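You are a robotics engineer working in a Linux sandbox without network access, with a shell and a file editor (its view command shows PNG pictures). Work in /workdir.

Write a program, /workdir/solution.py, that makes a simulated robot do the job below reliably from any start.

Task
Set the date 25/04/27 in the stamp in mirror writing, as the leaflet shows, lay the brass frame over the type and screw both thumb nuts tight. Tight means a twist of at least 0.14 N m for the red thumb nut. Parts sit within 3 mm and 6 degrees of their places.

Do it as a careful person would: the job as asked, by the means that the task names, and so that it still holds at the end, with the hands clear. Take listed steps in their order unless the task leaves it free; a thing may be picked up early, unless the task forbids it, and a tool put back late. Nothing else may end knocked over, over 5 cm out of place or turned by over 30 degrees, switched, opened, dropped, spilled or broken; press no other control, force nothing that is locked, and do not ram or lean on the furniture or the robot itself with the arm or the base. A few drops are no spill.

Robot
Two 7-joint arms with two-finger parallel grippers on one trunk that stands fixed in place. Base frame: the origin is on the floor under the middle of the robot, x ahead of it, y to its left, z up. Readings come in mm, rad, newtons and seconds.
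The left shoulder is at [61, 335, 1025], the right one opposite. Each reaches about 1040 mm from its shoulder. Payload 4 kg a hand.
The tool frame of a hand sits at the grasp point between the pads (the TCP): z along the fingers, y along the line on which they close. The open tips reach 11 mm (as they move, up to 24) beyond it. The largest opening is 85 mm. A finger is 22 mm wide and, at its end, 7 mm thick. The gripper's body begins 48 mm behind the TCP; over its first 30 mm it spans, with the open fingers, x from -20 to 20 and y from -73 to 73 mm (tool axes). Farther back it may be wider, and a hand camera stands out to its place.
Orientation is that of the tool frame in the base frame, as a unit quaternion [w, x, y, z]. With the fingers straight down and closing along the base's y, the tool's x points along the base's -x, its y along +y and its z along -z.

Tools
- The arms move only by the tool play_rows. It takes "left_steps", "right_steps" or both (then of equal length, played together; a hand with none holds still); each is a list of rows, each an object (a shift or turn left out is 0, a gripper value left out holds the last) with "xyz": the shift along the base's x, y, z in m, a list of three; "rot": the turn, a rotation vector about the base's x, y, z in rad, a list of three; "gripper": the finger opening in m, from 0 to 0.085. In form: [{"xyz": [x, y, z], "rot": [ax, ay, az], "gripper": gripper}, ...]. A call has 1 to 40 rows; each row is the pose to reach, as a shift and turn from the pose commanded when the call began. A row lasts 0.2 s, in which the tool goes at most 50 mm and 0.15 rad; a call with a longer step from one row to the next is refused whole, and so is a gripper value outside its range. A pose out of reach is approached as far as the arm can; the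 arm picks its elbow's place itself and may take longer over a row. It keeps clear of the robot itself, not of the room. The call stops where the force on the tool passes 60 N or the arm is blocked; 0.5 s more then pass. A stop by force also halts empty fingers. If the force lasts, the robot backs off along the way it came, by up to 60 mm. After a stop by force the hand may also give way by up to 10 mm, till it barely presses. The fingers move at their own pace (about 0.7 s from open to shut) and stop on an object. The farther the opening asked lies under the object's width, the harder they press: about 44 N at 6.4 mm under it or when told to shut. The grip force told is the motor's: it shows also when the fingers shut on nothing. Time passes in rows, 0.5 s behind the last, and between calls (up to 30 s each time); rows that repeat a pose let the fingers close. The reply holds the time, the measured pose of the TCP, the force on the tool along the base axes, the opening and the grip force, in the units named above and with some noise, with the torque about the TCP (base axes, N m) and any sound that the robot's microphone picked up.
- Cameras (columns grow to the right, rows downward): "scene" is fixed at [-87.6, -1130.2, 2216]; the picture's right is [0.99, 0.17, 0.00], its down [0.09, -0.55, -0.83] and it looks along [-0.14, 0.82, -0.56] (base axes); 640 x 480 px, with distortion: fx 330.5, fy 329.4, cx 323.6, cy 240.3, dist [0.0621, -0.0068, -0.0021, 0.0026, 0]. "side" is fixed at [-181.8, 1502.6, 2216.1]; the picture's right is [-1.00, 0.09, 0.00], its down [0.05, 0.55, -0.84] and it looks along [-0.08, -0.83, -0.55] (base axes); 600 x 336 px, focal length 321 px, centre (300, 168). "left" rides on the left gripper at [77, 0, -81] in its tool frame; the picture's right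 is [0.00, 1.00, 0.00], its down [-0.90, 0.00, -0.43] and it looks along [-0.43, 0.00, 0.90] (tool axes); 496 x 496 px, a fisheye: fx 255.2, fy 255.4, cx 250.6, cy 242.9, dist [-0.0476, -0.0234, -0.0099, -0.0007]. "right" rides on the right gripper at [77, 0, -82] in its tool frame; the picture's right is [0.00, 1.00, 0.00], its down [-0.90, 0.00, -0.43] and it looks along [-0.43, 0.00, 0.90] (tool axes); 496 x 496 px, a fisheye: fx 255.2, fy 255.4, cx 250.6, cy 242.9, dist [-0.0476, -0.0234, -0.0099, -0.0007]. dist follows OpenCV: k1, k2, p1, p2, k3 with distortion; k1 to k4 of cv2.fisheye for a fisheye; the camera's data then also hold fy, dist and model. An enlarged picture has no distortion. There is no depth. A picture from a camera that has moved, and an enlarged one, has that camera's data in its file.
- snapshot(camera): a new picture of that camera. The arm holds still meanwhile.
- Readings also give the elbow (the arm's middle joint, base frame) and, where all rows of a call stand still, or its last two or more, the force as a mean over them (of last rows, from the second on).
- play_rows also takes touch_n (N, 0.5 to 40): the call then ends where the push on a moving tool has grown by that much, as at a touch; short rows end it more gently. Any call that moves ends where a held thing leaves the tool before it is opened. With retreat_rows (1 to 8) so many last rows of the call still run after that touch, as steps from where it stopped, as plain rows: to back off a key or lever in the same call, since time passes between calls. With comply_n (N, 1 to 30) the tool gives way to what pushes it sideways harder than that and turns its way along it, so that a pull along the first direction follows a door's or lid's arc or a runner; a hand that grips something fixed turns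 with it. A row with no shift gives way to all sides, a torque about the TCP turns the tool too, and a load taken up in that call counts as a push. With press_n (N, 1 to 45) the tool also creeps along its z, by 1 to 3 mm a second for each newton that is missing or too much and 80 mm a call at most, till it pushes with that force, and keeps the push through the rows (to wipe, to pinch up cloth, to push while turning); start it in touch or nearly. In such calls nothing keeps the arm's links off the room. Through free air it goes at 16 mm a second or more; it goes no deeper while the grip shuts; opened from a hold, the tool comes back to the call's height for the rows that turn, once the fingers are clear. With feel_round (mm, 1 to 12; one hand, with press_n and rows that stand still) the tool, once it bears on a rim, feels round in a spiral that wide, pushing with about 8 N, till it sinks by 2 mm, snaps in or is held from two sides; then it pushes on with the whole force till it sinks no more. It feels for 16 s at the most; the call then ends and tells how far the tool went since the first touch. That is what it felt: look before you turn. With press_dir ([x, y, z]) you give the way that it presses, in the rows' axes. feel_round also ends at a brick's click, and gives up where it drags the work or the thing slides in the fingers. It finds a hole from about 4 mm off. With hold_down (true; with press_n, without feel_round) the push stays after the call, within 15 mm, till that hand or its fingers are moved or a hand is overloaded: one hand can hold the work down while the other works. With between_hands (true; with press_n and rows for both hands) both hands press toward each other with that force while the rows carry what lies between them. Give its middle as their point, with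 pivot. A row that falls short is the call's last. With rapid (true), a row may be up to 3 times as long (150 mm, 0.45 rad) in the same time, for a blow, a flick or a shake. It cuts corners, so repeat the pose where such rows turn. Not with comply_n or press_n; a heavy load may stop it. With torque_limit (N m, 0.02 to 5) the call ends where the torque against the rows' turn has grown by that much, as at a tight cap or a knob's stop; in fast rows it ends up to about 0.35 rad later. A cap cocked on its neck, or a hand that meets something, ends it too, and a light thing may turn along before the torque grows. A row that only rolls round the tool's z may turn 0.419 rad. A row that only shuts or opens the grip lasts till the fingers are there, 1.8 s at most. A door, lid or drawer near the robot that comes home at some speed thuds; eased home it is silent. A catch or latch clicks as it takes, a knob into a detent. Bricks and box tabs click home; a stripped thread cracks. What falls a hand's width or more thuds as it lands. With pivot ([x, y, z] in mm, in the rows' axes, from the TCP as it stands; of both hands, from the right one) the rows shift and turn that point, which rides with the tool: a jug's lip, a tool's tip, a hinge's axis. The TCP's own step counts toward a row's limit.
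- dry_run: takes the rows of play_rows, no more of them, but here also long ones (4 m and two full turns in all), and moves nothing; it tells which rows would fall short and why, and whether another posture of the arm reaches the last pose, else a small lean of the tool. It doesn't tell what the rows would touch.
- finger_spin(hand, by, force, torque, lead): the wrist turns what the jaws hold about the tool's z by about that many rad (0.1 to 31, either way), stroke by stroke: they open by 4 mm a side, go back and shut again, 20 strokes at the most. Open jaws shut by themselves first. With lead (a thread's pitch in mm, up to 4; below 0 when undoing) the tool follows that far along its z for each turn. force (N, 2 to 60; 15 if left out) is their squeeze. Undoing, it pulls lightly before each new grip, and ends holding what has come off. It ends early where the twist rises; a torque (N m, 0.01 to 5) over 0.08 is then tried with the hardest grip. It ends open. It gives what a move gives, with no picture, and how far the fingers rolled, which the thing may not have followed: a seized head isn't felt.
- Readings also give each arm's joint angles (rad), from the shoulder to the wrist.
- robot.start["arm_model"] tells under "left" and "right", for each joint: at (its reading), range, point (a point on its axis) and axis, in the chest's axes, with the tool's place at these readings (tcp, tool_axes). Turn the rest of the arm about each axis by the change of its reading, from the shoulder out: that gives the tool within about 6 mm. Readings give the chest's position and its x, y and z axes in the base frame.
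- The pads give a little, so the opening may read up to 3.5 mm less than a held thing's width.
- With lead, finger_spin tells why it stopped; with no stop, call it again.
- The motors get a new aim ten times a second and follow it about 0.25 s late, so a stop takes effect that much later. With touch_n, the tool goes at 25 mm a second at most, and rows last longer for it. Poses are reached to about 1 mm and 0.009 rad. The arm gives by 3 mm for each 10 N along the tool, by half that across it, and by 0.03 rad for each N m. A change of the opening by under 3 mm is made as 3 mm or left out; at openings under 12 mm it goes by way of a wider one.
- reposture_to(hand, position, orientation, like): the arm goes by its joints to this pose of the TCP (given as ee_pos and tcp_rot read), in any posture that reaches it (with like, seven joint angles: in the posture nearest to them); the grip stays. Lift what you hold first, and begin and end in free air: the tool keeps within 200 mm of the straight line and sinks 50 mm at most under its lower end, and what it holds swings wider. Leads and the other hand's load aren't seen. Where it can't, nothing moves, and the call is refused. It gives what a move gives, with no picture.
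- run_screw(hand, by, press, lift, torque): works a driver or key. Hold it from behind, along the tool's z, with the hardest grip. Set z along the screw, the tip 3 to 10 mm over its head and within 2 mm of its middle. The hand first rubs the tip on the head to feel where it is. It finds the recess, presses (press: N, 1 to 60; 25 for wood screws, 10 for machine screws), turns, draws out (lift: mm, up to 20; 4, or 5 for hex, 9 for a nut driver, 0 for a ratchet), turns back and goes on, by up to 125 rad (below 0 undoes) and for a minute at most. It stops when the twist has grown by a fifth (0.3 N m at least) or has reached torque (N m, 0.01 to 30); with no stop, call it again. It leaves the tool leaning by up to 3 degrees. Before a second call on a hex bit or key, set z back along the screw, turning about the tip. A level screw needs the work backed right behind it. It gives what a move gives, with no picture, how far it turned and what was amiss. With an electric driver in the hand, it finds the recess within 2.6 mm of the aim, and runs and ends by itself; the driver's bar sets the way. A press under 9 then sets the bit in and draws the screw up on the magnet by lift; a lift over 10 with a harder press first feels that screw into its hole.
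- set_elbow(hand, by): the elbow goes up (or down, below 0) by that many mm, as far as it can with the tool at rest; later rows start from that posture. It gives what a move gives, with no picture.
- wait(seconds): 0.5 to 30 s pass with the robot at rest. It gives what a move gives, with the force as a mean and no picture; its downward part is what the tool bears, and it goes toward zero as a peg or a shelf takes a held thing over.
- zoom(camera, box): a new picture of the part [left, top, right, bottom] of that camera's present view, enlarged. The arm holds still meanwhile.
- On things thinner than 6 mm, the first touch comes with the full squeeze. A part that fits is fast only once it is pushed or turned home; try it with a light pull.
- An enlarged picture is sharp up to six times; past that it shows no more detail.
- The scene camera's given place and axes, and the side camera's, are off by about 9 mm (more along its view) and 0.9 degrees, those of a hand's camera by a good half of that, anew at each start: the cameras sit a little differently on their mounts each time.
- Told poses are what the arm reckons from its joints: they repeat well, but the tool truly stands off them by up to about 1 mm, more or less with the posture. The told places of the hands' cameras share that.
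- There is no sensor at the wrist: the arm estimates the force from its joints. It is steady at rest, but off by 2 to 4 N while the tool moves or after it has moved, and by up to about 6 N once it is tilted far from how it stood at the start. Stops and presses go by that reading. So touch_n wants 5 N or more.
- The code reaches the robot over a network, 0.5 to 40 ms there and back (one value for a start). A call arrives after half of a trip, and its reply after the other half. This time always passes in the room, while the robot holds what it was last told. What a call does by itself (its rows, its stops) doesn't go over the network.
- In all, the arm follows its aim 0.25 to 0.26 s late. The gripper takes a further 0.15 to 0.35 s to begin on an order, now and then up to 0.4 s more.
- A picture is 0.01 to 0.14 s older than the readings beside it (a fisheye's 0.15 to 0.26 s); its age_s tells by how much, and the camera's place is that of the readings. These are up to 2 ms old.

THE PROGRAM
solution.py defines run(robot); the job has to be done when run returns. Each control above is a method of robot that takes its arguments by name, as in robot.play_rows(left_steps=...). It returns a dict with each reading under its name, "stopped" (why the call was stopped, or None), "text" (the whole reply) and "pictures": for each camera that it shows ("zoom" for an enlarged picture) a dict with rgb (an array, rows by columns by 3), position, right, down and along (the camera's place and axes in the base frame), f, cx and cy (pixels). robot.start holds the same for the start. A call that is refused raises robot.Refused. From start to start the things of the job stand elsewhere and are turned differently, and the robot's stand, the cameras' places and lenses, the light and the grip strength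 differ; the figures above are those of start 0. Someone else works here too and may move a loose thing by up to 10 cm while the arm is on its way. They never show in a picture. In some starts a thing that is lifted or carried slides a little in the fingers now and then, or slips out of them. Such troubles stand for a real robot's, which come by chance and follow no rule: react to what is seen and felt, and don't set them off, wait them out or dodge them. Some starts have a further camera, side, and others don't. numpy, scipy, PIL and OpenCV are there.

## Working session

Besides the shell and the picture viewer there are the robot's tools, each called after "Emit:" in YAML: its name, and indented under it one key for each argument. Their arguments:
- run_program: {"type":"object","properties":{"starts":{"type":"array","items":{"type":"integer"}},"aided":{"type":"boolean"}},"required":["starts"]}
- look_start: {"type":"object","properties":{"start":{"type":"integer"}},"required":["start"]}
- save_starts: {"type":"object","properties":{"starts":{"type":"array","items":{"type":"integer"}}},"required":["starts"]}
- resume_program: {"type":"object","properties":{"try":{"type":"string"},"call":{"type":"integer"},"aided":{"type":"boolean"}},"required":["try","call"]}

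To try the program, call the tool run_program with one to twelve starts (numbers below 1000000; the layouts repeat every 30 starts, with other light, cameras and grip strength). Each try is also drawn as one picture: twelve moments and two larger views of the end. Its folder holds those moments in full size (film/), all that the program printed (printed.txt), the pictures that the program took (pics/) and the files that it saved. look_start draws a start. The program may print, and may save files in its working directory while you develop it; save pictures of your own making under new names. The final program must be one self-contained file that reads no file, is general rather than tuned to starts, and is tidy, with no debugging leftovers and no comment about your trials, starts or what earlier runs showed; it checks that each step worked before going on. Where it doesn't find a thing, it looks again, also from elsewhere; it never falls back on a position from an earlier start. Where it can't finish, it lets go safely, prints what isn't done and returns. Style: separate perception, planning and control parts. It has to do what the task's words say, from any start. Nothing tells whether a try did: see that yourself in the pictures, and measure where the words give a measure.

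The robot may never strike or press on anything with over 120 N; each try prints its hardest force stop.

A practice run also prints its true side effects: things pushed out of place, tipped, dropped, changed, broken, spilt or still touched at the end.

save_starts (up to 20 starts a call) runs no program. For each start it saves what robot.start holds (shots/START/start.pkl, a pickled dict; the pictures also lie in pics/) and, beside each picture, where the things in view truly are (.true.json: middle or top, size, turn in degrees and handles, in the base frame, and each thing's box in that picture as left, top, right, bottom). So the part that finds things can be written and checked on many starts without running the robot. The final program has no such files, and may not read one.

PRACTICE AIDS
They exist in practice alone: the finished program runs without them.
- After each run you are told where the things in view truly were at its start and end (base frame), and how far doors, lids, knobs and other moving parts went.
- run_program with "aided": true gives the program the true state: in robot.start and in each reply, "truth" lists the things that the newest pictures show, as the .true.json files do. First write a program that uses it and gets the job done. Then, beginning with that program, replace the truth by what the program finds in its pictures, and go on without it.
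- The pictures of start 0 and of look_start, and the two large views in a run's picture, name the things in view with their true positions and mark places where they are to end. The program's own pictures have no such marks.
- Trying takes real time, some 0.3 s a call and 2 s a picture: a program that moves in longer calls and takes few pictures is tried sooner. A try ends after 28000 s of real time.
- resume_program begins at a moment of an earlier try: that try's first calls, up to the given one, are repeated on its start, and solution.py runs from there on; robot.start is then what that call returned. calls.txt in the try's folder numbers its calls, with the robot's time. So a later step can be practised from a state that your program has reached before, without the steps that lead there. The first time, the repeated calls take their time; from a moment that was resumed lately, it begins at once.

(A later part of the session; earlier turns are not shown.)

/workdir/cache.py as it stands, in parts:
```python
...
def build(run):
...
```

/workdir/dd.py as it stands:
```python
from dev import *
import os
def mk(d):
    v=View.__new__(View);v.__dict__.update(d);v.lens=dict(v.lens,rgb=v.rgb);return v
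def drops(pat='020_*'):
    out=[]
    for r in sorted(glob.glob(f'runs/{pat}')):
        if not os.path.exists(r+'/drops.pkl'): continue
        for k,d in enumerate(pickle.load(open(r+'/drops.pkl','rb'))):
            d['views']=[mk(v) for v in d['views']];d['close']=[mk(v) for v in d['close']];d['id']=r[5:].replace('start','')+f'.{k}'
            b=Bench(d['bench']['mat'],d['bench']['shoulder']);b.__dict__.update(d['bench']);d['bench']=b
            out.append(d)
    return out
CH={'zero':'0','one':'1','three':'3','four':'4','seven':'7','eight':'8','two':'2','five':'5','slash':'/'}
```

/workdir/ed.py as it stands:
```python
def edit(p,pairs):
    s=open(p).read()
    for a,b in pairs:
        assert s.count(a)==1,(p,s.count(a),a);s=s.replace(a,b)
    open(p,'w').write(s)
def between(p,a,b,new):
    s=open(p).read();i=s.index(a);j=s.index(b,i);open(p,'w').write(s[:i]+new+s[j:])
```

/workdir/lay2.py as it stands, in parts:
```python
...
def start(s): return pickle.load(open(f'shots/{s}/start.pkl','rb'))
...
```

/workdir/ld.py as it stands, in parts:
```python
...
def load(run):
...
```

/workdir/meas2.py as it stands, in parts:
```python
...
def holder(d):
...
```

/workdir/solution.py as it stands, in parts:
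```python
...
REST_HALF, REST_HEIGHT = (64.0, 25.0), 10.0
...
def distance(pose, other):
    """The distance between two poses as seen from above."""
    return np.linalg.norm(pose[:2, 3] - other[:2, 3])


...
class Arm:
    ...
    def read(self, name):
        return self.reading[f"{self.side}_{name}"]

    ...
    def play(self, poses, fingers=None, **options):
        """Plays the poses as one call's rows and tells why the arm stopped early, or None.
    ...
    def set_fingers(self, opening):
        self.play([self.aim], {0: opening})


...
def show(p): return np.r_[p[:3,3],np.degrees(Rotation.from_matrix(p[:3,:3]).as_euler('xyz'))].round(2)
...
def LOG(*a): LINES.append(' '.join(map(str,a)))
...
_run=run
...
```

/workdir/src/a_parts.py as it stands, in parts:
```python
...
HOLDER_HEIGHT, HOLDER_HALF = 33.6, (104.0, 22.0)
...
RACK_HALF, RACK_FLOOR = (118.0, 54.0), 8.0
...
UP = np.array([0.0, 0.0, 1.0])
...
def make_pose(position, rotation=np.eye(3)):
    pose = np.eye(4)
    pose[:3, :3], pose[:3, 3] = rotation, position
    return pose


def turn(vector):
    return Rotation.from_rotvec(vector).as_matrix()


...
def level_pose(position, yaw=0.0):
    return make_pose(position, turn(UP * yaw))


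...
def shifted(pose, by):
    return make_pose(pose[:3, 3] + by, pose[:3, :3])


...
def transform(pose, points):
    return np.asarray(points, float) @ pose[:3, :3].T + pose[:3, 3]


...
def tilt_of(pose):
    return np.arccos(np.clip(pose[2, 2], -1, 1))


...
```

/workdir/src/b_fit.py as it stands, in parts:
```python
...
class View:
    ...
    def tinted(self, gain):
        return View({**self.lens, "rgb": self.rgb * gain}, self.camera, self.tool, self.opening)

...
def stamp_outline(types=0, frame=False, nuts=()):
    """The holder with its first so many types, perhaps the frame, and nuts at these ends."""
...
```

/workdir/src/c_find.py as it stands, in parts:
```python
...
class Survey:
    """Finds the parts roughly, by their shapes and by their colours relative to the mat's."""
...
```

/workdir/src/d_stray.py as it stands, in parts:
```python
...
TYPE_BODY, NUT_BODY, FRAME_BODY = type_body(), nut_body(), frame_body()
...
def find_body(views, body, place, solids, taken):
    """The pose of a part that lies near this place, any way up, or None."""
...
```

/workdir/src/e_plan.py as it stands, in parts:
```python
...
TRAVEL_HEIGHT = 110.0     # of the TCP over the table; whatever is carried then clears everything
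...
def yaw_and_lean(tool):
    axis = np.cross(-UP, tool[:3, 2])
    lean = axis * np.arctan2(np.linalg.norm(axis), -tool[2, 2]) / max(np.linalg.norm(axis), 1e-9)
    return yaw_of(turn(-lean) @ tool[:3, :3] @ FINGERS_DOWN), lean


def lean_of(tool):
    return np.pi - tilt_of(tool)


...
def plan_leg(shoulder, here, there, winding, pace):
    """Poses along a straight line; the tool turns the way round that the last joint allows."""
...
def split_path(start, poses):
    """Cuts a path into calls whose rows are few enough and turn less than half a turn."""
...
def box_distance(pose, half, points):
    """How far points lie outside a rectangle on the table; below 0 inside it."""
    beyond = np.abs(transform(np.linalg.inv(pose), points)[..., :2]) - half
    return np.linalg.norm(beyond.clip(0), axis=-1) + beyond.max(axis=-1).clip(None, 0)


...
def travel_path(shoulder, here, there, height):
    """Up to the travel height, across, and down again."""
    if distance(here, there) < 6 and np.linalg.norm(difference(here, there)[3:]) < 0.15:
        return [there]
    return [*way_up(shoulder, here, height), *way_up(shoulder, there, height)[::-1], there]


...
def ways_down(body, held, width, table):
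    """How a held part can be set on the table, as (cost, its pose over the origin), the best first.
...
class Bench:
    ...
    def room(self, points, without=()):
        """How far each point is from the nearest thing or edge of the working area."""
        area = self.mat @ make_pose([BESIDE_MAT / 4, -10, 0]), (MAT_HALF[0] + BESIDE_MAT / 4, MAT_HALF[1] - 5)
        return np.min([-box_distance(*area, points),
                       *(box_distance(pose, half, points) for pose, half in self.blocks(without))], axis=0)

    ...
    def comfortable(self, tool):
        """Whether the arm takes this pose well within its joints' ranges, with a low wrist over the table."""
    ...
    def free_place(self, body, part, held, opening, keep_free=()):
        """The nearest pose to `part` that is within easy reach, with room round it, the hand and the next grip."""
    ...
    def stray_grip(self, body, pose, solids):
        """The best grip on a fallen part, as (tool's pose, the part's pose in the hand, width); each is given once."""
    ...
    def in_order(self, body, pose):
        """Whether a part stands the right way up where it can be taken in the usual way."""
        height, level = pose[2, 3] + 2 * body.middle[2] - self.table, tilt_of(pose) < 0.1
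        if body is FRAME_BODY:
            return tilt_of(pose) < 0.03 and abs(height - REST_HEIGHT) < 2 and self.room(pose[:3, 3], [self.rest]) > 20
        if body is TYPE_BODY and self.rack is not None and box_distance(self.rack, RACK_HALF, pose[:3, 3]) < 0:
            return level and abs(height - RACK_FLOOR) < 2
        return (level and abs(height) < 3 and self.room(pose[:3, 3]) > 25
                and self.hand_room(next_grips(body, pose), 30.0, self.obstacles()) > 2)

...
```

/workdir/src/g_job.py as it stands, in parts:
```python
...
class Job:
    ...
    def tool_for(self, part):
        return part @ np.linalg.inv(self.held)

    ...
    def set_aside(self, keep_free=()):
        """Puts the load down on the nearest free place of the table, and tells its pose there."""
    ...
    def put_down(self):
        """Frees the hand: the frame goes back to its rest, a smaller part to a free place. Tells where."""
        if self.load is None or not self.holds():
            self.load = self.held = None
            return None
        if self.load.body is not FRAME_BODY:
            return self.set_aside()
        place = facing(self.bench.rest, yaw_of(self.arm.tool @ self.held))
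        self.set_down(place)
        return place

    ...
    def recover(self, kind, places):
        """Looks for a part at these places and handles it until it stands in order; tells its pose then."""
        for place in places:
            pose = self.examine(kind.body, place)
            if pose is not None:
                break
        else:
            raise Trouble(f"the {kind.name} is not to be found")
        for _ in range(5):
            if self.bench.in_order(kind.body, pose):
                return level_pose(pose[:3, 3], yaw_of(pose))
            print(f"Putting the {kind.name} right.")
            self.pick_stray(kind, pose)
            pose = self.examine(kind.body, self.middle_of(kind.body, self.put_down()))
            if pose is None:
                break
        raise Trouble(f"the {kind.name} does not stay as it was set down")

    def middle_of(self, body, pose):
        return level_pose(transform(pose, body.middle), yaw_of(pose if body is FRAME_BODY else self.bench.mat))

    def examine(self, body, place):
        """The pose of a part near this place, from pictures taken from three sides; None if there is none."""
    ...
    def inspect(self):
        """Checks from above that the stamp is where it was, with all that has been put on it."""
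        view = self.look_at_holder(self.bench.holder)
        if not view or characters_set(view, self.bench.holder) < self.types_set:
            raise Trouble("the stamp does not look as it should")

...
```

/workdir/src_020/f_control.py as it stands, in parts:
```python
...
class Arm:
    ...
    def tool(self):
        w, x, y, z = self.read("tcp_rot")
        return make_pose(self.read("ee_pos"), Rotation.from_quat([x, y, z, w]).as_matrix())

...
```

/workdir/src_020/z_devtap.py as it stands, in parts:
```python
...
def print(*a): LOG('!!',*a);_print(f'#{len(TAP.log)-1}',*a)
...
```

```bash
cd /workdir && sed -n 300,600p src/g_job.py
```

```text
        bench = self.bench
        for _ in range(3):
            if bench.holder_workable():
                return
            spot, in_way = bench.holder_spot()
            for nut in in_way:
                self.shift_nut(nut, [(spot, HOLDER_HALF)])
            if in_way:
                self.inspect()
            self.carry_holder(spot)
            if not self.look_at_holder(spot):
                raise Trouble("the holder is not where it was set down")

    def carry_holder(self, spot):
        arm, bench = self.arm, self.bench
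        grip = reachable_grip(arm.shoulder, bench.holder[:3, 3] - 22 * UP, yaw_of(bench.holder), 44.0, rise=22.0)
        self.go(shifted(grip, GRIP_LIFT * UP), 66.0)
        self.track_stamp(arm.zoom(transform(bench.holder, box_corners((-110, -28, 0), (20, 28, 20)))))
        lift = bench.lift_between(bench.holder, spot) * UP
        self.grasp(A_HOLDER, grip, bench.holder)
        goal = finger_pose(spot[:3, 3] - 22 * UP, yaw_of(spot), 44.0)
        try:
            arm.move(within_reach(arm.shoulder, shifted(grip, lift), 0.0), shifted(goal, lift), pace=10.0)
        finally:
            arm.lower(at_height(arm.aim, goal[2, 3]), 6.0, force=10.0, pace=2.5)
            self.release()

    # ---- the types

    def set_type(self):
        arm, bench = self.arm, self.bench
        character, seat = DATE[self.types_set], type_seat(self.types_set)
        if not bench.types:
            self.read_rack()
            self.find_missing_types()
        self.pick_type(character)
        self.insert_type(seat)
        self.go(shifted(arm.aim, 35 * UP))
        view = arm.zoom(transform(bench.holder @ seat, box_corners((-40, -22, -FACE_SEAT), (14, 22, 0))))
        if not shows_character(view, bench.holder @ seat, character):
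            raise Trouble("the type does not sit in its pocket")
        self.types_set += 1

    def read_rack(self):
        bench = self.bench
        if bench.rack is None:
            raise Trouble("the rack is not to be seen")
        faces = at_height(bench.rack, bench.table + RACK_FLOOR + TYPE_HEIGHT)
        self.go_look(faces, 50, 130)
        views = [self.arm.zoom(transform(faces, box_corners((side * 125, -60, 0), (side * -10, 60, 0))))
                 for side in (-1, 1)]
        bench.types = read_types(views, faces, RACK_HALF)

    def find_missing_types(self):
        """Any type that is still needed and is not in the rack may be in the way, so it is fetched first."""
        bench = self.bench
        for _ in range(4):
            missing = Counter(DATE[self.types_set:]) - Counter(character for character, _ in bench.types)
            if not missing:
                return
            places = self.survey.lumps(bench.solids(self.stamp())) + bench.hiding_places(self.mishap, rack=True)
            face = self.recover(TYPES[min(missing)], places)
            self.go_look(face, 50, 70)
            view = self.arm.zoom(transform(face, box_corners((-25, -25, 0), (25, 25, 0))))
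            bench.types += read_types([view], face, (18, 18))[:1]
        raise Trouble("not all the characters are to be seen")

    def pick_type(self, character):
        arm, bench, kind = self.arm, self.bench, TYPES[character]
        guess = max((pose for name, pose in bench.types if name == character),
                    key=lambda pose: pose[2, 3] < bench.table + TYPE_HEIGHT + 4)    # first what is not in the rack
        bench.types = [(name, pose) for name, pose in bench.types if pose is not guess]
        self.go(shifted(self.type_grip(guess), 23 * UP), 30.0)
        view = arm.zoom(transform(guess, box_corners((-16, -20, -TYPE_HEIGHT), (16, 20, 0))))
        fit = measure(view, kind.outline, guess, [4, 4, 0, 0, 0, 0.1], [3, 3, 0.3, 0, 0, 0.1])
        if not fit.good or not shows_character(view, fit.pose, character):
            self.recover(kind, [self.middle_of(TYPE_BODY, guess)])
            raise Trouble(f"the {kind.name} did not stand as it should")
        self.grasp(kind, self.type_grip(fit.pose), fit.pose)

    def type_grip(self, pose):
        return reachable_grip(self.arm.shoulder, transform(pose, [-2.5, 0, -15.5]), yaw_of(pose), 2 * STEM_HALF[1])

    def insert_type(self, seat):
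        self.track_stamp(self.hover(seat, TYPE_HEIGHT + 6, (-50, -24, -FACE_SEAT), (14, 24)))
        for probe in PROBES:
            self.track_stamp(self.hover(seat, POCKET_DEPTH + 7, (-45, -22, -FACE_SEAT), (11, 22)))
            goal = self.tool_for(self.bench.holder @ seat @ make_pose([*probe, 0]))
            if self.arm.lower(goal, 2.0) < POCKET_DEPTH - 5:
                return self.release()
        raise Trouble("the type does not go into its pocket")

    # ---- the frame

    def lay_frame(self):
        """The frame hides the holder, so that is measured first and then only checked through the window."""
        arm, bench, seat = self.arm, self.bench, make_pose(FRAME_SEAT * UP)
        if bench.frame is None or bench.rest is None or distance(bench.frame, bench.rest) > 10:
            self.find_frame()
        self.inspect()
        self.pick_frame()
        clear = FACE_SEAT - FRAME_SEAT + FRAME_THICKNESS
        self.hover(seat, clear + 14, (-112, -26, 0), (30, 26))
        for probe in PROBES:
            view = self.hover(seat, clear + 5, (-108, -24, 0), (30, 24))
            if sum(shows_character(view, bench.holder @ type_seat(index), DATE[index]) for index in range(3, 8)) < 3:
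                raise Trouble("the holder is no longer where it was")
            goal = self.tool_for(bench.holder @ seat @ make_pose([*probe, 0]))
            lowest = bench.holder[2, 3] + 1.0 + tip_length(2 * FRAME_HALF[1])       # the tips stay over the holder
            if arm.lower(at_height(goal, max(goal[2, 3], lowest)), 0.0) < 4:
                self.release()
                self.frame_laid = True
                return self.inspect()
        raise Trouble("the frame does not go over the types")

    def find_frame(self):
        """Brings a frame that does not lie where it should back to its rest."""
        self.bench.frame = None
        places = [place for height in (12.0, 35.0, 55.0) for place in self.survey.frames(height, 0.25)[:1]]
        self.bench.frame = self.bench.rest = self.recover(A_FRAME, places)

    def pick_frame(self):
        arm, bench = self.arm, self.bench
        self.go(shifted(self.frame_grip(bench.frame), 50 * UP), 45.0)
        view = arm.zoom(transform(bench.frame, box_corners((-116, -28, 0), (60, 28, 0))))
        fit = measure(view, FRAME, bench.frame, [9, 5, 0, 0, 0, 0.05], [5, 5, 1, 0, 0, 0.05])
        if not fit.good or not bench.in_order(FRAME_BODY, fit.pose):
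            self.find_frame()
            raise Trouble("the frame did not lie as it should")
        bench.frame = bench.rest = fit.pose
        self.grasp(A_FRAME, self.frame_grip(fit.pose), fit.pose)

    def frame_grip(self, pose):
        tips = [*pose[:2, 3], max(pose[2, 3] - 12, self.bench.table + 1)]
        return reachable_grip(self.arm.shoulder, np.array(tips), yaw_of(pose), 2 * FRAME_HALF[1], rise=18.0)

    # ---- the nuts

    def pick_nut(self, guess, grip):
        arm, bench = self.arm, self.bench
        bench.nuts = [other for other in bench.nuts if other is not guess]
        if grip is not None:
            self.go(shifted(grip, 26 * UP), NUT_OPENING)
            nut = level_pose(guess[:3, 3], yaw_and_lean(grip)[0])
            view = arm.zoom(transform(nut, box_corners((-22, -22, -NUT_HEIGHT), (22, 22, 0))))
            fit = measure(view, NUT, nut, [7, 7, 0, 0, 0, 0], [5, 5, 0.3, 0, 0, 0])
            if fit.good and colour_match([view.tinted(self.survey.gain)], NUT_BODY, fit.pose)[1].sum() > 0:
                return self.grasp(A_NUT, shifted(grip, (fit.pose - nut)[:3, 3]), fit.pose)
        self.recover(A_NUT, [guess])
        raise Trouble("the nut did not lie as it should")

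    def shift_nut(self, nut, keep_free=()):
        """Moves a nut to a free place within easy reach."""
        bench = self.bench
        self.pick_nut(nut, bench.nut_grip(nut))
        bench.nuts.append(self.set_aside(keep_free))
        return bench.nuts[-1]

    def put_nut_on(self, end):
        arm, bench = self.arm, self.bench
        bench.frame = None
        if len(bench.nuts) + len(self.nuts_on) < 2:
            places = self.survey.lumps(bench.solids(self.stamp())) + bench.hiding_places(self.mishap, rack=False)
            bench.nuts.append(self.recover(A_NUT, places))
        nut = min(bench.nuts, key=lambda nut: distance(nut, bench.stud(end)))
        if bench.nut_grip(nut, upright=True) is None:
            nut = self.shift_nut(nut)
        self.pick_nut(nut, bench.nut_grip(nut, upright=True))
        seat = nut_seat(end, THREAD_START) @ level_pose([0, 0, 0], bench.stroke_yaw(end) - yaw_of(bench.holder))
        for probe in PROBES:
            view = self.hover(seat, 28, (-45, -24, FRAME_SEAT - THREAD_START), (14, 24))
            self.track_stamp(view)
            stud = measure(view, STUD, bench.stud(end), [1, 1, 0, 0, 0, 0], [0.6, 0.6, 0, 0, 0, 0],
                           [(view.tool @ self.held, NUT.boxes)])
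            goal = self.tool_for(bench.holder @ seat @ make_pose([*probe, 0]))
            goal = shifted(goal, (stud.pose - bench.stud(end))[:3, 3] * stud.good)
            arm.follow([shifted(goal, 10 * UP)], pace=5.0, rest=0, touch_n=12.0)
            if arm.lower(goal, 3.0, pace=1.0) < 2:
                self.release()
                self.nuts_on.add(end)
                return
        raise Trouble("the nut does not go onto its stud")

    def look_at_nut(self, end, swing=0.0):
        """Measures how far a nut stands over the frame. The holder may have turned along by up to `swing`."""
        arm, bench = self.arm, self.bench
        yaw = bench.stroke_yaw(end)
        self.go(shifted(stroke_pose(bench.stud(end), yaw, 0.0), 18 * UP), STROKE_OPENING)
        seat = nut_seat(end) @ level_pose([0, 0, 0], yaw - yaw_of(bench.holder))
        view = arm.zoom(transform(bench.holder @ seat, box_corners((-50, -24, -NUT_HEIGHT), (22, 24, 6))))
        guess = at_height(bench.holder, bench.table + HOLDER_HEIGHT)
        bench.holder = follow_turn(view, self.stamp(), guess, nut_seat(end), -swing)
        self.track_stamp(view)
        gap = nut_gap(view, bench.holder @ seat)
        if gap is None:
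            self.nuts_on.discard(end)
            self.nuts_down.discard(end)
            self.twists[end] = 0.0
            raise Trouble("the nut is not on its stud")
        arm.move(stroke_pose(bench.stud(end), bench.stroke_yaw(end), 0.0), pace=5.0, rest=1, touch_n=14.0)
        return gap

    def stroke(self, end, start, stop, press):
        """Takes the nut and turns it, aiming `press` mm too low so that the holder stays put.

        Tells the twist at the end and how much push was lacking. Twist and push are what goes when the
        fingers open, as long as the hand stays still then and the tips have not slid down onto the frame.
        """
        arm, stud, yaw = self.arm, self.bench.stud(end), self.bench.stroke_yaw(end)
        back = angles(wrap(yaw_and_lean(arm.aim)[0] - yaw), start)
        stopped = arm.play([stroke_pose(stud, yaw, angle) for angle in [*back, start, start]], {-1: 0.0})
        level, narrow = arm.tool[2, 3], arm.opening
        if not stopped and A_NUT.fits(narrow):
            stopped = arm.play([stroke_pose(stud, yaw, angle, press) for angle in [start, *angles(start, stop)]])
        tool, width, squeeze, twist, push = arm.tool, arm.opening, arm.squeeze, arm.twist, arm.push
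        arm.set_fingers(STROKE_OPENING)
        if stopped or not A_NUT.fits(width):
            raise Trouble("the fingers did not get hold of the nut")
        if level - tool[2, 3] > 3.5:
            return 0.0, -3.0
        if np.linalg.norm((arm.tool - tool)[:3, 3]) > 0.8:
            return 0.0, 0.0
        twist, push = twist - arm.twist, push - arm.push
        if width > narrow + 0.55 and twist > 0.1:
            twist = max(twist, CORNER_LEVER * squeeze)
        return twist, min(HOLD_DOWN, 0.47 * squeeze) - push

    def run_nut_down(self, end):
        """Runs a nut down to just over the frame; a lone tight nut would tip the frame."""
        for _ in range(6):
            strokes = int((self.look_at_nut(end) - 0.1) / THREAD_PITCH * 2 * np.pi / LONG_SWING)
            if strokes < 2:
                return self.nuts_down.add(end)
            for _ in range(min(strokes, 16)):
                if self.stroke(end, LONG_SWING / 2, -LONG_SWING / 2, 5.0)[0] > SNUG_TWIST:
                    break
        raise Trouble("the nut does not run down its thread")

    def turn_flat(self, end):
        """Turns a nut on by one of its flats, in steps that get smaller once it is snug."""
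        steps = np.linspace(NUT_FLAT / 2, -NUT_FLAT / 2, 7 if self.twists[end] > SNUG_TWIST else 4)
        self.look_at_nut(end)
        for start, stop in zip(steps, steps[1:]):
            twist, lack = self.stroke(end, start, stop, self.presses[end])
            self.presses[end] = np.clip(self.presses[end] + lack / 2, 6.0, 15.0)
            self.twists[end] = max(self.twists[end], twist)
            if twist > TIGHT_TWIST:
                break
        self.look_at_nut(end, NUT_FLAT)

    def tighten(self):
        """Tightens the nuts by turns, so that the frame stays flat. Either only adds to the other's load."""
        for end in (-1, 1) * 16:
            if self.twists[end] <= TIGHT_TWIST:
                self.turn_flat(end)
        if min(self.twists.values()) <= TIGHT_TWIST:
            raise Trouble("a nut does not get tight")
        self.inspect()
        self.tight = True


def run(robot):
    job = Job(robot)
    try:
        job.do()
    except (Trouble, robot.Refused) as trouble:
        print(f"Stopped: {trouble}. Not done: {', '.join(job.undone())}.")
    try:
        if job.bench:
            job.withdraw()
    except (Trouble, robot.Refused) as trouble:
        print(f"The hand could not be taken clear: {trouble}")
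```

```bash
cd /workdir && cat dev.py t35.py t36.py fv.py; ls runs | tail -20; df -h . | tail -1
```

```text
import numpy as np,pickle,cv2,glob,sys
np.set_printoptions(suppress=True,linewidth=200,precision=2)
for f in sorted(glob.glob('/workdir/src/[a-h]_*.py')): exec(compile(open(f).read(),f,'exec'))
def told(p): return make_pose(p['position'],np.array([p['right'],p['down'],p['along']]).T)
def zview(n,run,opening=85.2,corr=np.eye(4)):
    d=pickle.load(open(f'{run}/z_{n}.pkl','rb'));tool=make_pose(d['p'],d['R'])
    return View(d['pic'],tool@corr@np.linalg.inv(tool)@told(d['pic']),tool,opening)
def overlay(view,items,sc=1):
    im=cv2.resize(view.rgb[...,::-1],None,fx=sc,fy=sc,interpolation=cv2.INTER_CUBIC)
    for k,(o,pose,*sol) in enumerate(items):
        P=transform(pose,o.seen_from(transform(np.linalg.inv(pose),view.camera[:3,3])));s=view.sees(P,[(pose,o.boxes),*sol])
        for p in view.project(P[s]): cv2.circle(im,tuple(int(v) for v in ((p+.5)*sc-.5)*16),18,[(0,0,255),(255,0,0),(0,255,0),(255,0,255)][k%4],-1,cv2.LINE_AA,4)
    return im
def sheet(ims,f='pics/m.png',cols=4):
    h=max(i.shape[0] for i in ims);w=max(i.shape[1] for i in ims)
    ims=[cv2.copyMakeBorder(i,0,h-i.shape[0],0,w-i.shape[1],0) for i in ims]
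    while len(ims)%cols: ims.append(0*ims[0])
    cv2.imwrite(f,np.vstack([np.hstack(ims[i:i+cols]) for i in range(0,len(ims),cols)]))
def show(p): return np.r_[p[:3,3],np.degrees(Rotation.from_matrix(p[:3,:3]).as_euler('xyz'))]
from dd import *
import time
D=[d for d in drops(sys.argv[2] if len(sys.argv)>2 else '020_*') if d['close']]
sel=sys.argv[1].split(',') if len(sys.argv)>1 and sys.argv[1]!='all' else None
rng=np.random.default_rng(0);ims=[]
for d in D:
    if sel and d['id'][4:] not in sel or d['name']=='frame': continue
    b=d['bench'];t=d['new'][0];body=NUT_BODY if d['name']=='nut' else TYPE_BODY
    g=[]
    for v in d['views']:
        top=TopView([v],b.mat,MAT_HALF,6.0);g.append(160/np.median(top.rgb[top.seen],axis=0))
    gain=np.median(g,axis=0)
    views=[View({**v.lens,'rgb':v.rgb*gain},v.camera,v.tool,v.opening) for v in d['close']]
    c=np.array(t['centre']);place=level_pose(c+rng.uniform(-1,1,3)*[10,10,6])
    taken=[np.array(x['centre']) for k,x in d['T'].items() if ('type' in k[0] and 'rack' not in k[0] or 'nut' in k[0]) and x is not t and np.linalg.norm(c-x['centre'])>3]
    solids=[(b.holder,[((-104,-22,-33),(104,22,-.5))])]
    t0=time.time();fits=search_body(views,body,place,(20,20,14),solids,taken);dt=time.time()-t0
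    fits.sort(key=lambda f:-f.merit);f=fits[0]
    def desc(f): return f"e={np.linalg.norm(transform(f.pose,body.middle)-c):.1f} tilt={np.degrees(np.arccos(f.pose[2,2])):.0f} q={f.quality:.2f} n={f.count} col={f.agree[f.signs>0].mean():.2f}/{f.agree[f.signs<0].mean() if (f.signs<0).any() else -1:.2f} m={f.merit:.0f} c={f.coarse:.0f}"
    other=[x for x in fits if np.linalg.norm(x.pose[:3,3]-f.pose[:3,3])>4]
    print(d['id'][4:],d['name'],t['tilt'],desc(f),'| 2nd',f'{other[0].merit:.0f}' if other else '',f'{dt:.0f}s',flush=True)
    im=cv2.resize(overlay(d['close'][0],[(body.outline,f.pose)]),(300,300),interpolation=cv2.INTER_AREA);cv2.putText(im,d['id'][4:],(3,14),0,.5,(255,0,0),1);ims.append(im)
sheet(ims,cols=min(6,len(ims)))
from dd import *
import time
D=drops(sys.argv[1] if len(sys.argv)>1 else '020_*')
for d in D:
    b=d['bench'];S=Survey(d['views'],b.mat);T=list(d['T'].values())
    ty=[x for x in T if x['name'].endswith(' type')]
    def mk_(x): return level_pose(np.array(x['centre'])+15*UP,np.radians(x['yaw']))
    b.types=[('x',mk_(x)) for x in ty if x['tilt']<3 and x['foot_top_z'][0]==728]
    loose=[x for x in ty if b.room(np.array(x['centre']),[*b.nuts])>-3 or x['centre'][2]<738]
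    b.nuts=[]
    if d['name']=='frame':
        t=[x for x in T if 'clamp' in x['name']][0]
        print(d['id'],'frame',t['centre'],t['yaw'],t['tilt'],[(h,[show(p)[[0,1,5]].round().tolist() for p in S.frames(h,0.25)]) for h in(12,35,55)]);continue
    if d['name']=='nut':
        N=S.nuts([(b.holder, [((-104, -22, -HOLDER_HEIGHT), (104, 22, THREAD_START))])])
        print(d['id'],'nuts',[(x['tilt'],round(min([np.linalg.norm(p[:2,3]-x['centre'][:2]) for p in N]+[999]))) for x in T if 'nut' in x['name']],len(N));continue
    L=S.lumps(b.solids(stamp_outline(d['types_set'])))
    print(d['id'],'true',[(x['tilt'],round(min([np.linalg.norm(p[:2,3]-x['centre'][:2]) for p in L]+[999]))) for x in loose],'false',[(i,transform(np.linalg.inv(b.mat),p[:3,3])[:2].round().tolist()) for i,p in enumerate(L) if min(np.linalg.norm(p[:2,3]-x['centre'][:2]) for x in ty)>18])
from dev import *
def loadfits(run):
    L=pickle.load(open(f'runs/{run}/log.pkl','rb'));F=pickle.load(open(f'runs/{run}/fits.pkl','rb'));return L,F
def getfit(L,F,i):
    idx,n,cam,tool,op,od,guess,pose,ranges,freedom,solids=F[i]
    while L[idx][0] not in('zoom','snapshot'): idx-=1
    nm,k,o=L[idx];pic=o['pictures']['zoom' if nm=='zoom' else k['camera']]
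    v=View(pic,cam,tool,op);ol=Outline();ol.__dict__.update(od)
    return v,n,ol,guess,pose,ranges,freedom,solids
if __name__=='__main__':
    ims=[]
    for a in sys.argv[1:]:
        run,ids=a.split(':');L,F=loadfits(run)
        for i in ids.split(','):
            v,n,ol,guess,pose,ranges,freedom,solids=getfit(L,F,int(i))
            sc=min(2,640/max(v.rgb.shape[:2]))
            im=overlay(v,[(ol,pose,*solids)],sc);cv2.putText(im,f'{run[4:]} {i} {n}',(3,14),0,.45,(255,255,0),1);ims.append(im)
    sheet(ims,cols=min(3,len(ims)))
014_start70
015_start70
016_start80
016_start81
017_start62
018_start62
019_start82
019_start83
019_start84
019_start85
019_start86
019_start87
019_start88
019_start89
020_start0
020_start1
020_start2
020_start3
020_start6
020_start9
/dev/vda        252G  4.9G   77G   7% /
```

```bash
cd /workdir && cat > t37.py <<'EOF'
from dd import *
import time
D=[d for d in drops(sys.argv[2] if len(sys.argv)>2 else '020_*') if d['close']]
sel=sys.argv[1].split(',') if len(sys.argv)>1 and sys.argv[1]!='all' else None
rng=np.random.default_rng(0);ims=[]
try: CACHE=pickle.load(open('found.pkl','rb'))
except Exception: CACHE={}
def setup(d):
    b=d['bench'];t=d['new'][0];body={'nut':NUT_BODY,'frame':FRAME_BODY}.get(d['name'],TYPE_BODY)
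    S=Survey(d['views'],b.mat);c=np.array(t['centre']);T=list(d['T'].values())
    b.grips_tried=[]
    def mk_(x): return level_pose(np.array(x['centre'])+15*UP,np.radians(x['yaw']))
    b.types=[('x',mk_(x)) for x in T if x['name'].endswith(' type') and x['tilt']<3 and x['foot_top_z'][0]==728 and np.linalg.norm(c-x['centre'])>3]
    b.nuts=[level_pose(np.array(x['centre'])+6*UP) for x in T if 'nut' in x['name'] and np.linalg.norm(c-x['centre'])>3]
    if body is FRAME_BODY: b.frame=None
    return b,t,body,S,c,T
if __name__=='__main__':
  for d in D:
    if sel and d['id'][4:] not in sel: continue
    b,t,body,S,c,T=setup(d)
    solids=b.solids(stamp_outline(d['types_set']))
    if d['id'] not in CACHE:
        views=[v.tinted(S.gain) for v in d['close']]
        place=level_pose(c+rng.uniform(-1,1,3)*[10,10,6],np.radians(t['yaw'])+rng.uniform(-.08,.08) if body is FRAME_BODY else 0)
        taken=[np.array(x['centre']) for x in T if (x['name'].endswith(' type') or 'nut' in x['name']) and np.linalg.norm(c-x['centre'])>3]
        t0=time.time();CACHE[d['id']]=find_body(views,body,place,solids,taken*(body is not FRAME_BODY));print('   search',round(time.time()-t0,1))
        pickle.dump(CACHE,open('found.pkl','wb'))
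    pose=CACHE[d['id']]
    if pose is None: print(d['id'],d['name'],'NOT FOUND');continue
    where='rack' if box_distance(b.rack,RACK_HALF,c)<0 else 'holder' if box_distance(b.holder,HOLDER_HALF,c)<0 else 'mat'
    s=f"{d['id'][4:]} {d['name']} {where} {transform(np.linalg.inv(b.mat),c).round()} tilt {t['tilt']} e={np.linalg.norm(transform(pose,body.middle)-c):.1f} got {np.degrees(tilt_of(pose)):.0f}:"
    t0=time.time()
    for k in range(4):
        if b.in_order(body,pose): s+=' OK';break
        try: tool,held,width=b.stray_grip(body,pose,solids)
        except Trouble as e: s+=f' [{e}]';break
        ways=ways_down(body,held,width,b.table)
        part=level_pose([*(tool@held)[:2,3],0],yaw_and_lean(tool)[0])@ways[0][1]
        part=b.rest if body is FRAME_BODY else b.free_place(body,part,held,width+10)
        down=part@np.linalg.inv(held)
        s+=f" | grip w{width:.0f} lean {np.degrees(lean_of(tool)):.0f} -> {transform(np.linalg.inv(b.mat),part[:3,3]).round()} tilt {np.degrees(tilt_of(part)):.0f} lean {np.degrees(lean_of(down)):.0f} comf {b.comfortable(down)}"
        q=np.round(tilt_of(part)/(np.pi/2))*np.pi/2;ax=np.cross(UP,part[:3,2]);ax/=np.linalg.norm(ax)+1e-9
        pose=make_pose(part[:3,3],turn(ax*(q-tilt_of(part)))@part[:3,:3])
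        if body is not FRAME_BODY: pose=shifted(pose,(b.table-transform(pose,body.outline.points)[:,2].min())*UP)
    print(s,f'{time.time()-t0:.0f}s',flush=True)
EOF
timeout 570 python3 t37.py
```

```text
   search 5.9
0.0 four holder [17. 21. 45.] tilt 12 e=1.4 got 13: | grip w17 lean 8 -> [110. -20.  31.] tilt 0 lean 0 comf True OK 3s
   search 5.8
1.1 four mat [-143.   -8.   11.] tilt 99 e=0.4 got 96: | grip w32 lean 8 -> [50. 40. 11.] tilt 90 lean 0 comf True | grip w14 lean 30 -> [ 100. -128.   31.] tilt 0 lean 60 comf True | grip w17 lean 0 -> [  90. -128.   31.] tilt 0 lean 0 comf True OK 27s
   search 5.8
1.2 one rack [-206.  -47.   26.] tilt 14 e=0.8 got 11: | grip w17 lean 11 -> [-259.   10.   31.] tilt 0 lean 0 comf True OK 1s
   search 5.8
1.3 three holder [-94.  31.  42.] tilt 7 e=2.3 got 11: | grip w17 lean 4 -> [20.  0. 31.] tilt 0 lean 0 comf True OK 3s
   search 5.8
1.4 zero rack [-242.  -70.   20.] tilt 104 e=1.4 got 103: | grip w14 lean 3 -> [  80. -128.   12.] tilt 90 lean 10 comf True | grip w14 lean 30 -> [ 100. -128.   31.] tilt 0 lean 60 comf True | grip w17 lean 0 -> [  90. -128.   31.] tilt 0 lean 0 comf True OK 8s
   search 2.1
1.5 nut mat [117.  78.   6.] tilt 0 e=2.7 got 4: OK 0s
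   search 2.5
1.6 nut mat [-54.  -6.  10.] tilt 90 e=0.7 got 94: | grip w21 lean 4 -> [  20. -119.   10.] tilt 90 lean 0 comf True | grip w21 lean 20 -> [  90. -138.   13.] tilt 6 lean 64 comf True OK 12s
   search 6.1
1.7 frame mat [-34. -18.  19.] tilt 28 e=1.9 got 27: | grip w36 lean 27 -> [144. -71.  14.] tilt 0 lean 0 comf True OK 2s
   search 6.5
2.0 four holder [-47.  26.  41.] tilt 58 e=1.3 got 60: | grip w14 lean 30 -> [ 30. -30.  31.] tilt 0 lean 30 comf True OK 9s
   search 6.9
3.0 zero mat [-284.  -44.   11.] tilt 107 e=2.0 got 104: | grip w17 lean 24 -> [229.  69.  32.] tilt 11 lean 69 comf True OK 2s
   search 9.0
3.2 eight mat [ 65. 108.  16.] tilt 180 e=0.5 got 179: | grip w14 lean 24 -> [ 130. -109.   13.] tilt 101 lean 59 comf True | grip w14 lean 10 -> [ 130. -128.   33.] tilt 11 lean 69 comf True OK 6s
   search 5.5
3.4 one holder [65. 54. 40.] tilt 0 e=1.2 got 2: | grip w17 lean 2 -> [ 40. -69.  31.] tilt 0 lean 0 comf True OK 2s
   search 2.3
3.5 nut mat [206.  52.   6.] tilt 180 e=1.8 got 179: | grip w21 lean 19 -> [209.  79.  10.] tilt 96 lean 64 comf True | grip w21 lean 0 -> [ 120. -128.   10.] tilt 90 lean 0 comf True | grip w21 lean 20 -> [209.  79.  13.] tilt 6 lean 64 comf True OK 9s
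   search 4.7
3.6 frame mat [152. -21.  12.] tilt 0 e=0.7 got 0: OK 0s
   search 5.9
6.0 one holder [-80.  41.  44.] tilt 10 e=1.5 got 11: | grip w17 lean 11 -> [-80. 109.  31.] tilt 0 lean 0 comf True OK 3s
   search 6.4
6.1 zero mat [-158.   -2.   16.] tilt 0 e=0.5 got 1: | grip w14 lean 1 -> [-130.  109.   31.] tilt 0 lean 0 comf True OK 1s
   search 8.4
6.2 four holder [-77.  43.  72.] tilt 10 e=1.6 got 4: | grip w17 lean 4 -> [-80. 109.  31.] tilt 0 lean 0 comf True OK 2s
   search 8.3
6.3 seven holder [-81.  42.  72.] tilt 0 e=1.1 got 1: | grip w17 lean 1 -> [-80. 109.  31.] tilt 0 lean 0 comf True OK 1s
   search 5.8
6.4 three mat [-139.   95.    7.] tilt 90 e=1.0 got 87: | grip w17 lean 7 -> [249.  89.  32.] tilt 6 lean 74 comf True OK 2s
   search 2.0
6.5 nut mat [  93. -142.   10.] tilt 90 e=1.2 got 90: | grip w21 lean 0 -> [ 100. -109.   10.] tilt 90 lean 0 comf True | grip w21 lean 20 -> [299. -99.  13.] tilt 6 lean 64 comf True OK 2s
   search 2.0
6.6 nut mat [  71. -163.    6.] tilt 180 e=1.0 got 180: | grip w21 lean 30 -> [ 150. -128.   11.] tilt 90 lean 60 comf True | grip w21 lean 20 -> [ 150. -128.   13.] tilt 6 lean 64 comf True OK 3s
   search 5.6
9.0 zero mat [-94.  58.   6.] tilt 90 e=0.6 got 87: [there is no room to take the fallen part] 5s
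   search 6.0
9.1 three mat [ 25. 136.  10.] tilt 99 e=1.4 got 99: | grip w14 lean 19 -> [159.  89.  33.] tilt 11 lean 69 comf True OK 1s
   search 6.0
9.2 four mat [-32.  30.  10.] tilt 99 e=0.5 got 97: | grip w14 lean 3 -> [159.  30.  12.] tilt 90 lean 10 comf True | grip w14 lean 30 -> [269.  69.  31.] tilt 0 lean 60 comf True OK 16s
   search 6.8
9.3 seven holder [-30.  82.  45.] tilt 19 e=2.3 got 14: | grip w17 lean 16 -> [ 50. -20.  31.] tilt 0 lean 10 comf True OK 1s
   search 6.1
9.4 eight mat [-181. -126.   10.] tilt 99 e=1.3 got 97: | grip w14 lean 27 -> [189.  79.  32.] tilt 6 lean 64 comf True OK 2s
   search 2.0
9.5 nut mat [120. 113.   5.] tilt 0 e=1.2 got 1: OK 0s
   search 4.0
9.6 frame holder [-59.  88.  57.] tilt 20 e=1.1 got 20: | grip w36 lean 20 -> [124. -80.  14.] tilt 0 lean 0 comf True OK 1s
```

```bash
cd /workdir && cat > e1.py <<'EOF'
from ed import *
edit('src/e_plan.py',[
("""            return tilt_of(pose) < 0.03 and abs(height - REST_HEIGHT) < 2 and self.room(pose[:3, 3], [self.rest]) > 20
""","""            return (tilt_of(pose) < 0.03 and abs(height - REST_HEIGHT) < 2
                    and self.room(pose[:3, 3], [self.frame, self.rest]) > 20)
"""),
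])
edit('src/g_job.py',[
("""        if self.load.body is not FRAME_BODY:
            return self.set_aside()
""","""        if self.load.body is not FRAME_BODY or self.bench.rest is None:
            return self.set_aside()
"""),
("""            pose = self.examine(kind.body, self.middle_of(kind.body, self.put_down()))
            if pose is None:
""","""            place = self.put_down()
            pose = None if place is None else self.examine(kind.body, self.middle_of(kind.body, place))
            if pose is None:
"""),
])
EOF
python3 e1.py && cat > exp/inject.py <<'EOF'

def RESUME(robot):
    import random
    rng=random.Random(SEED+int(abs(robot.start['pictures']['left']['rgb'].astype(int).sum())))
    plan=PLAN(rng)
    def things():
        for n,k,o in reversed(robot.log):
            if o.get('truth'):
                t=o['truth'];return t['things'] if isinstance(t,dict) else t
        return []
    _hover=Job.hover
    def hover(self,seat,lift,low,high):
        arm,bench=self.arm,self.bench
        key=self.types_set+self.frame_laid+len(self.nuts_on)
        goal=self.tool_for(shifted(bench.holder@seat,lift*UP))
        if key in plan and distance(goal,arm.aim)>6:
            plan.discard(key)
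            way=travel_path(arm.shoulder,arm.aim,goal,bench.table+TRAVEL_HEIGHT)
            here,w,poses=arm.aim,arm.winding,[]
            for there in way:
                leg,w=plan_leg(arm.shoulder,here,there,w,40.0);poses+=leg+[there];here=there
            poses=poses[:34]+[poses[:34][-1]]*2
            part=split_path(arm.aim,poses)[0];row=rng.randrange(0,max(1,len(part)-3))
            arm.play(part,{row:self.load.opening+4});arm.play([arm.aim]*3);arm.set_fingers(0)
            print(f'DROP {self.load.name} {row}/{len(part)}')
        return _hover(self,seat,lift,low,high)
    Job.hover=hover
    _find=find_body
    def fb(views,body,place,solids,taken):
        p=_find(views,body,place,solids,taken)
        name=' type' if body is TYPE_BODY else 'nut' if body is NUT_BODY else 'clamp'
        c=place[:3,3] if p is None else transform(p,body.middle)
        T=sorted([x for x in things() if name in x['name'] and 'rack' not in x['name']],key=lambda x:np.linalg.norm(c-x['centre']))
        t=f"true {T[0]['name']} {T[0]['tilt']} e={np.linalg.norm(c-T[0]['centre']):.1f}" if T else 'true none'
        FOUND.append((len(robot.log)-1,name,[dict(v.__dict__,lens={k:x for k,x in v.lens.items() if k!='rgb'},rgb=v.rgb.astype(np.float16)) for v in views],place,solids,taken,p,T[:1]))
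        LOG('  FB',name,show(place),None if p is None else show(p),t)
        if p is not None: print(f' found tilt {np.degrees(tilt_of(p)):.0f} z {c[2]-720:.0f}',t)
        return p
    globals()['find_body']=fb
    _next=Job.next_step
    def nxt(self):
        if self.types_set+self.frame_laid+len(self.nuts_on)>=UNTIL: self.inspect();print('REACHED');self.tight=True
        else: _next(self)
    Job.next_step=nxt
    try: _run(robot)
    finally:
        import pickle;pickle.dump(FOUND,open('found.pkl','wb'))
FOUND=[]
EOF
cat > mkexp.sh <<'EOF'
#!/bin/bash
# mkexp.sh SEED UNTIL 'plan expr'
cd /workdir; ./build.sh; cat exp/inject.py >> solution.py; echo "SEED=$1;UNTIL=$2;PLAN=lambda rng:$3" >> solution.py; python3 -c "import ast;ast.parse(open('/workdir/solution.py').read())"
EOF
chmod +x mkexp.sh; ./mkexp.sh 1 3 '{0,1,2}'; python3 - <<'EOF'
import pickle
d=pickle.load(open('/workdir/runs/020_start1/drops.pkl','rb'))
print([x['name'] for x in d[0]['T'].values()])
EOF
```

```text
['date stamp holder', 'zero type', 'two type', 'two type', 'four type', 'five type', 'seven type', 'slash type', 'slash type', 'brass clamp frame', 'red thumb nut', 'red thumb nut', 'eight type', 'one type', 'three type', 'type rack', 'frame rest', 'mailer leaflet']
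```

```bash
cd /workdir && tail -3 solution.py && grep -n "self.frame, self.rest\]) > 20" src/e_plan.py && grep -n "place is None" src/g_job.py && ls runs | tail -3
```

```text
        import pickle;pickle.dump(FOUND,open('found.pkl','wb'))
FOUND=[]
SEED=1;UNTIL=3;PLAN=lambda rng:{0,1,2}
410:                    and self.room(pose[:3, 3], [self.frame, self.rest]) > 20)
166:            pose = None if place is None else self.examine(kind.body, self.middle_of(kind.body, place))
020_start3
020_start6
020_start9
```

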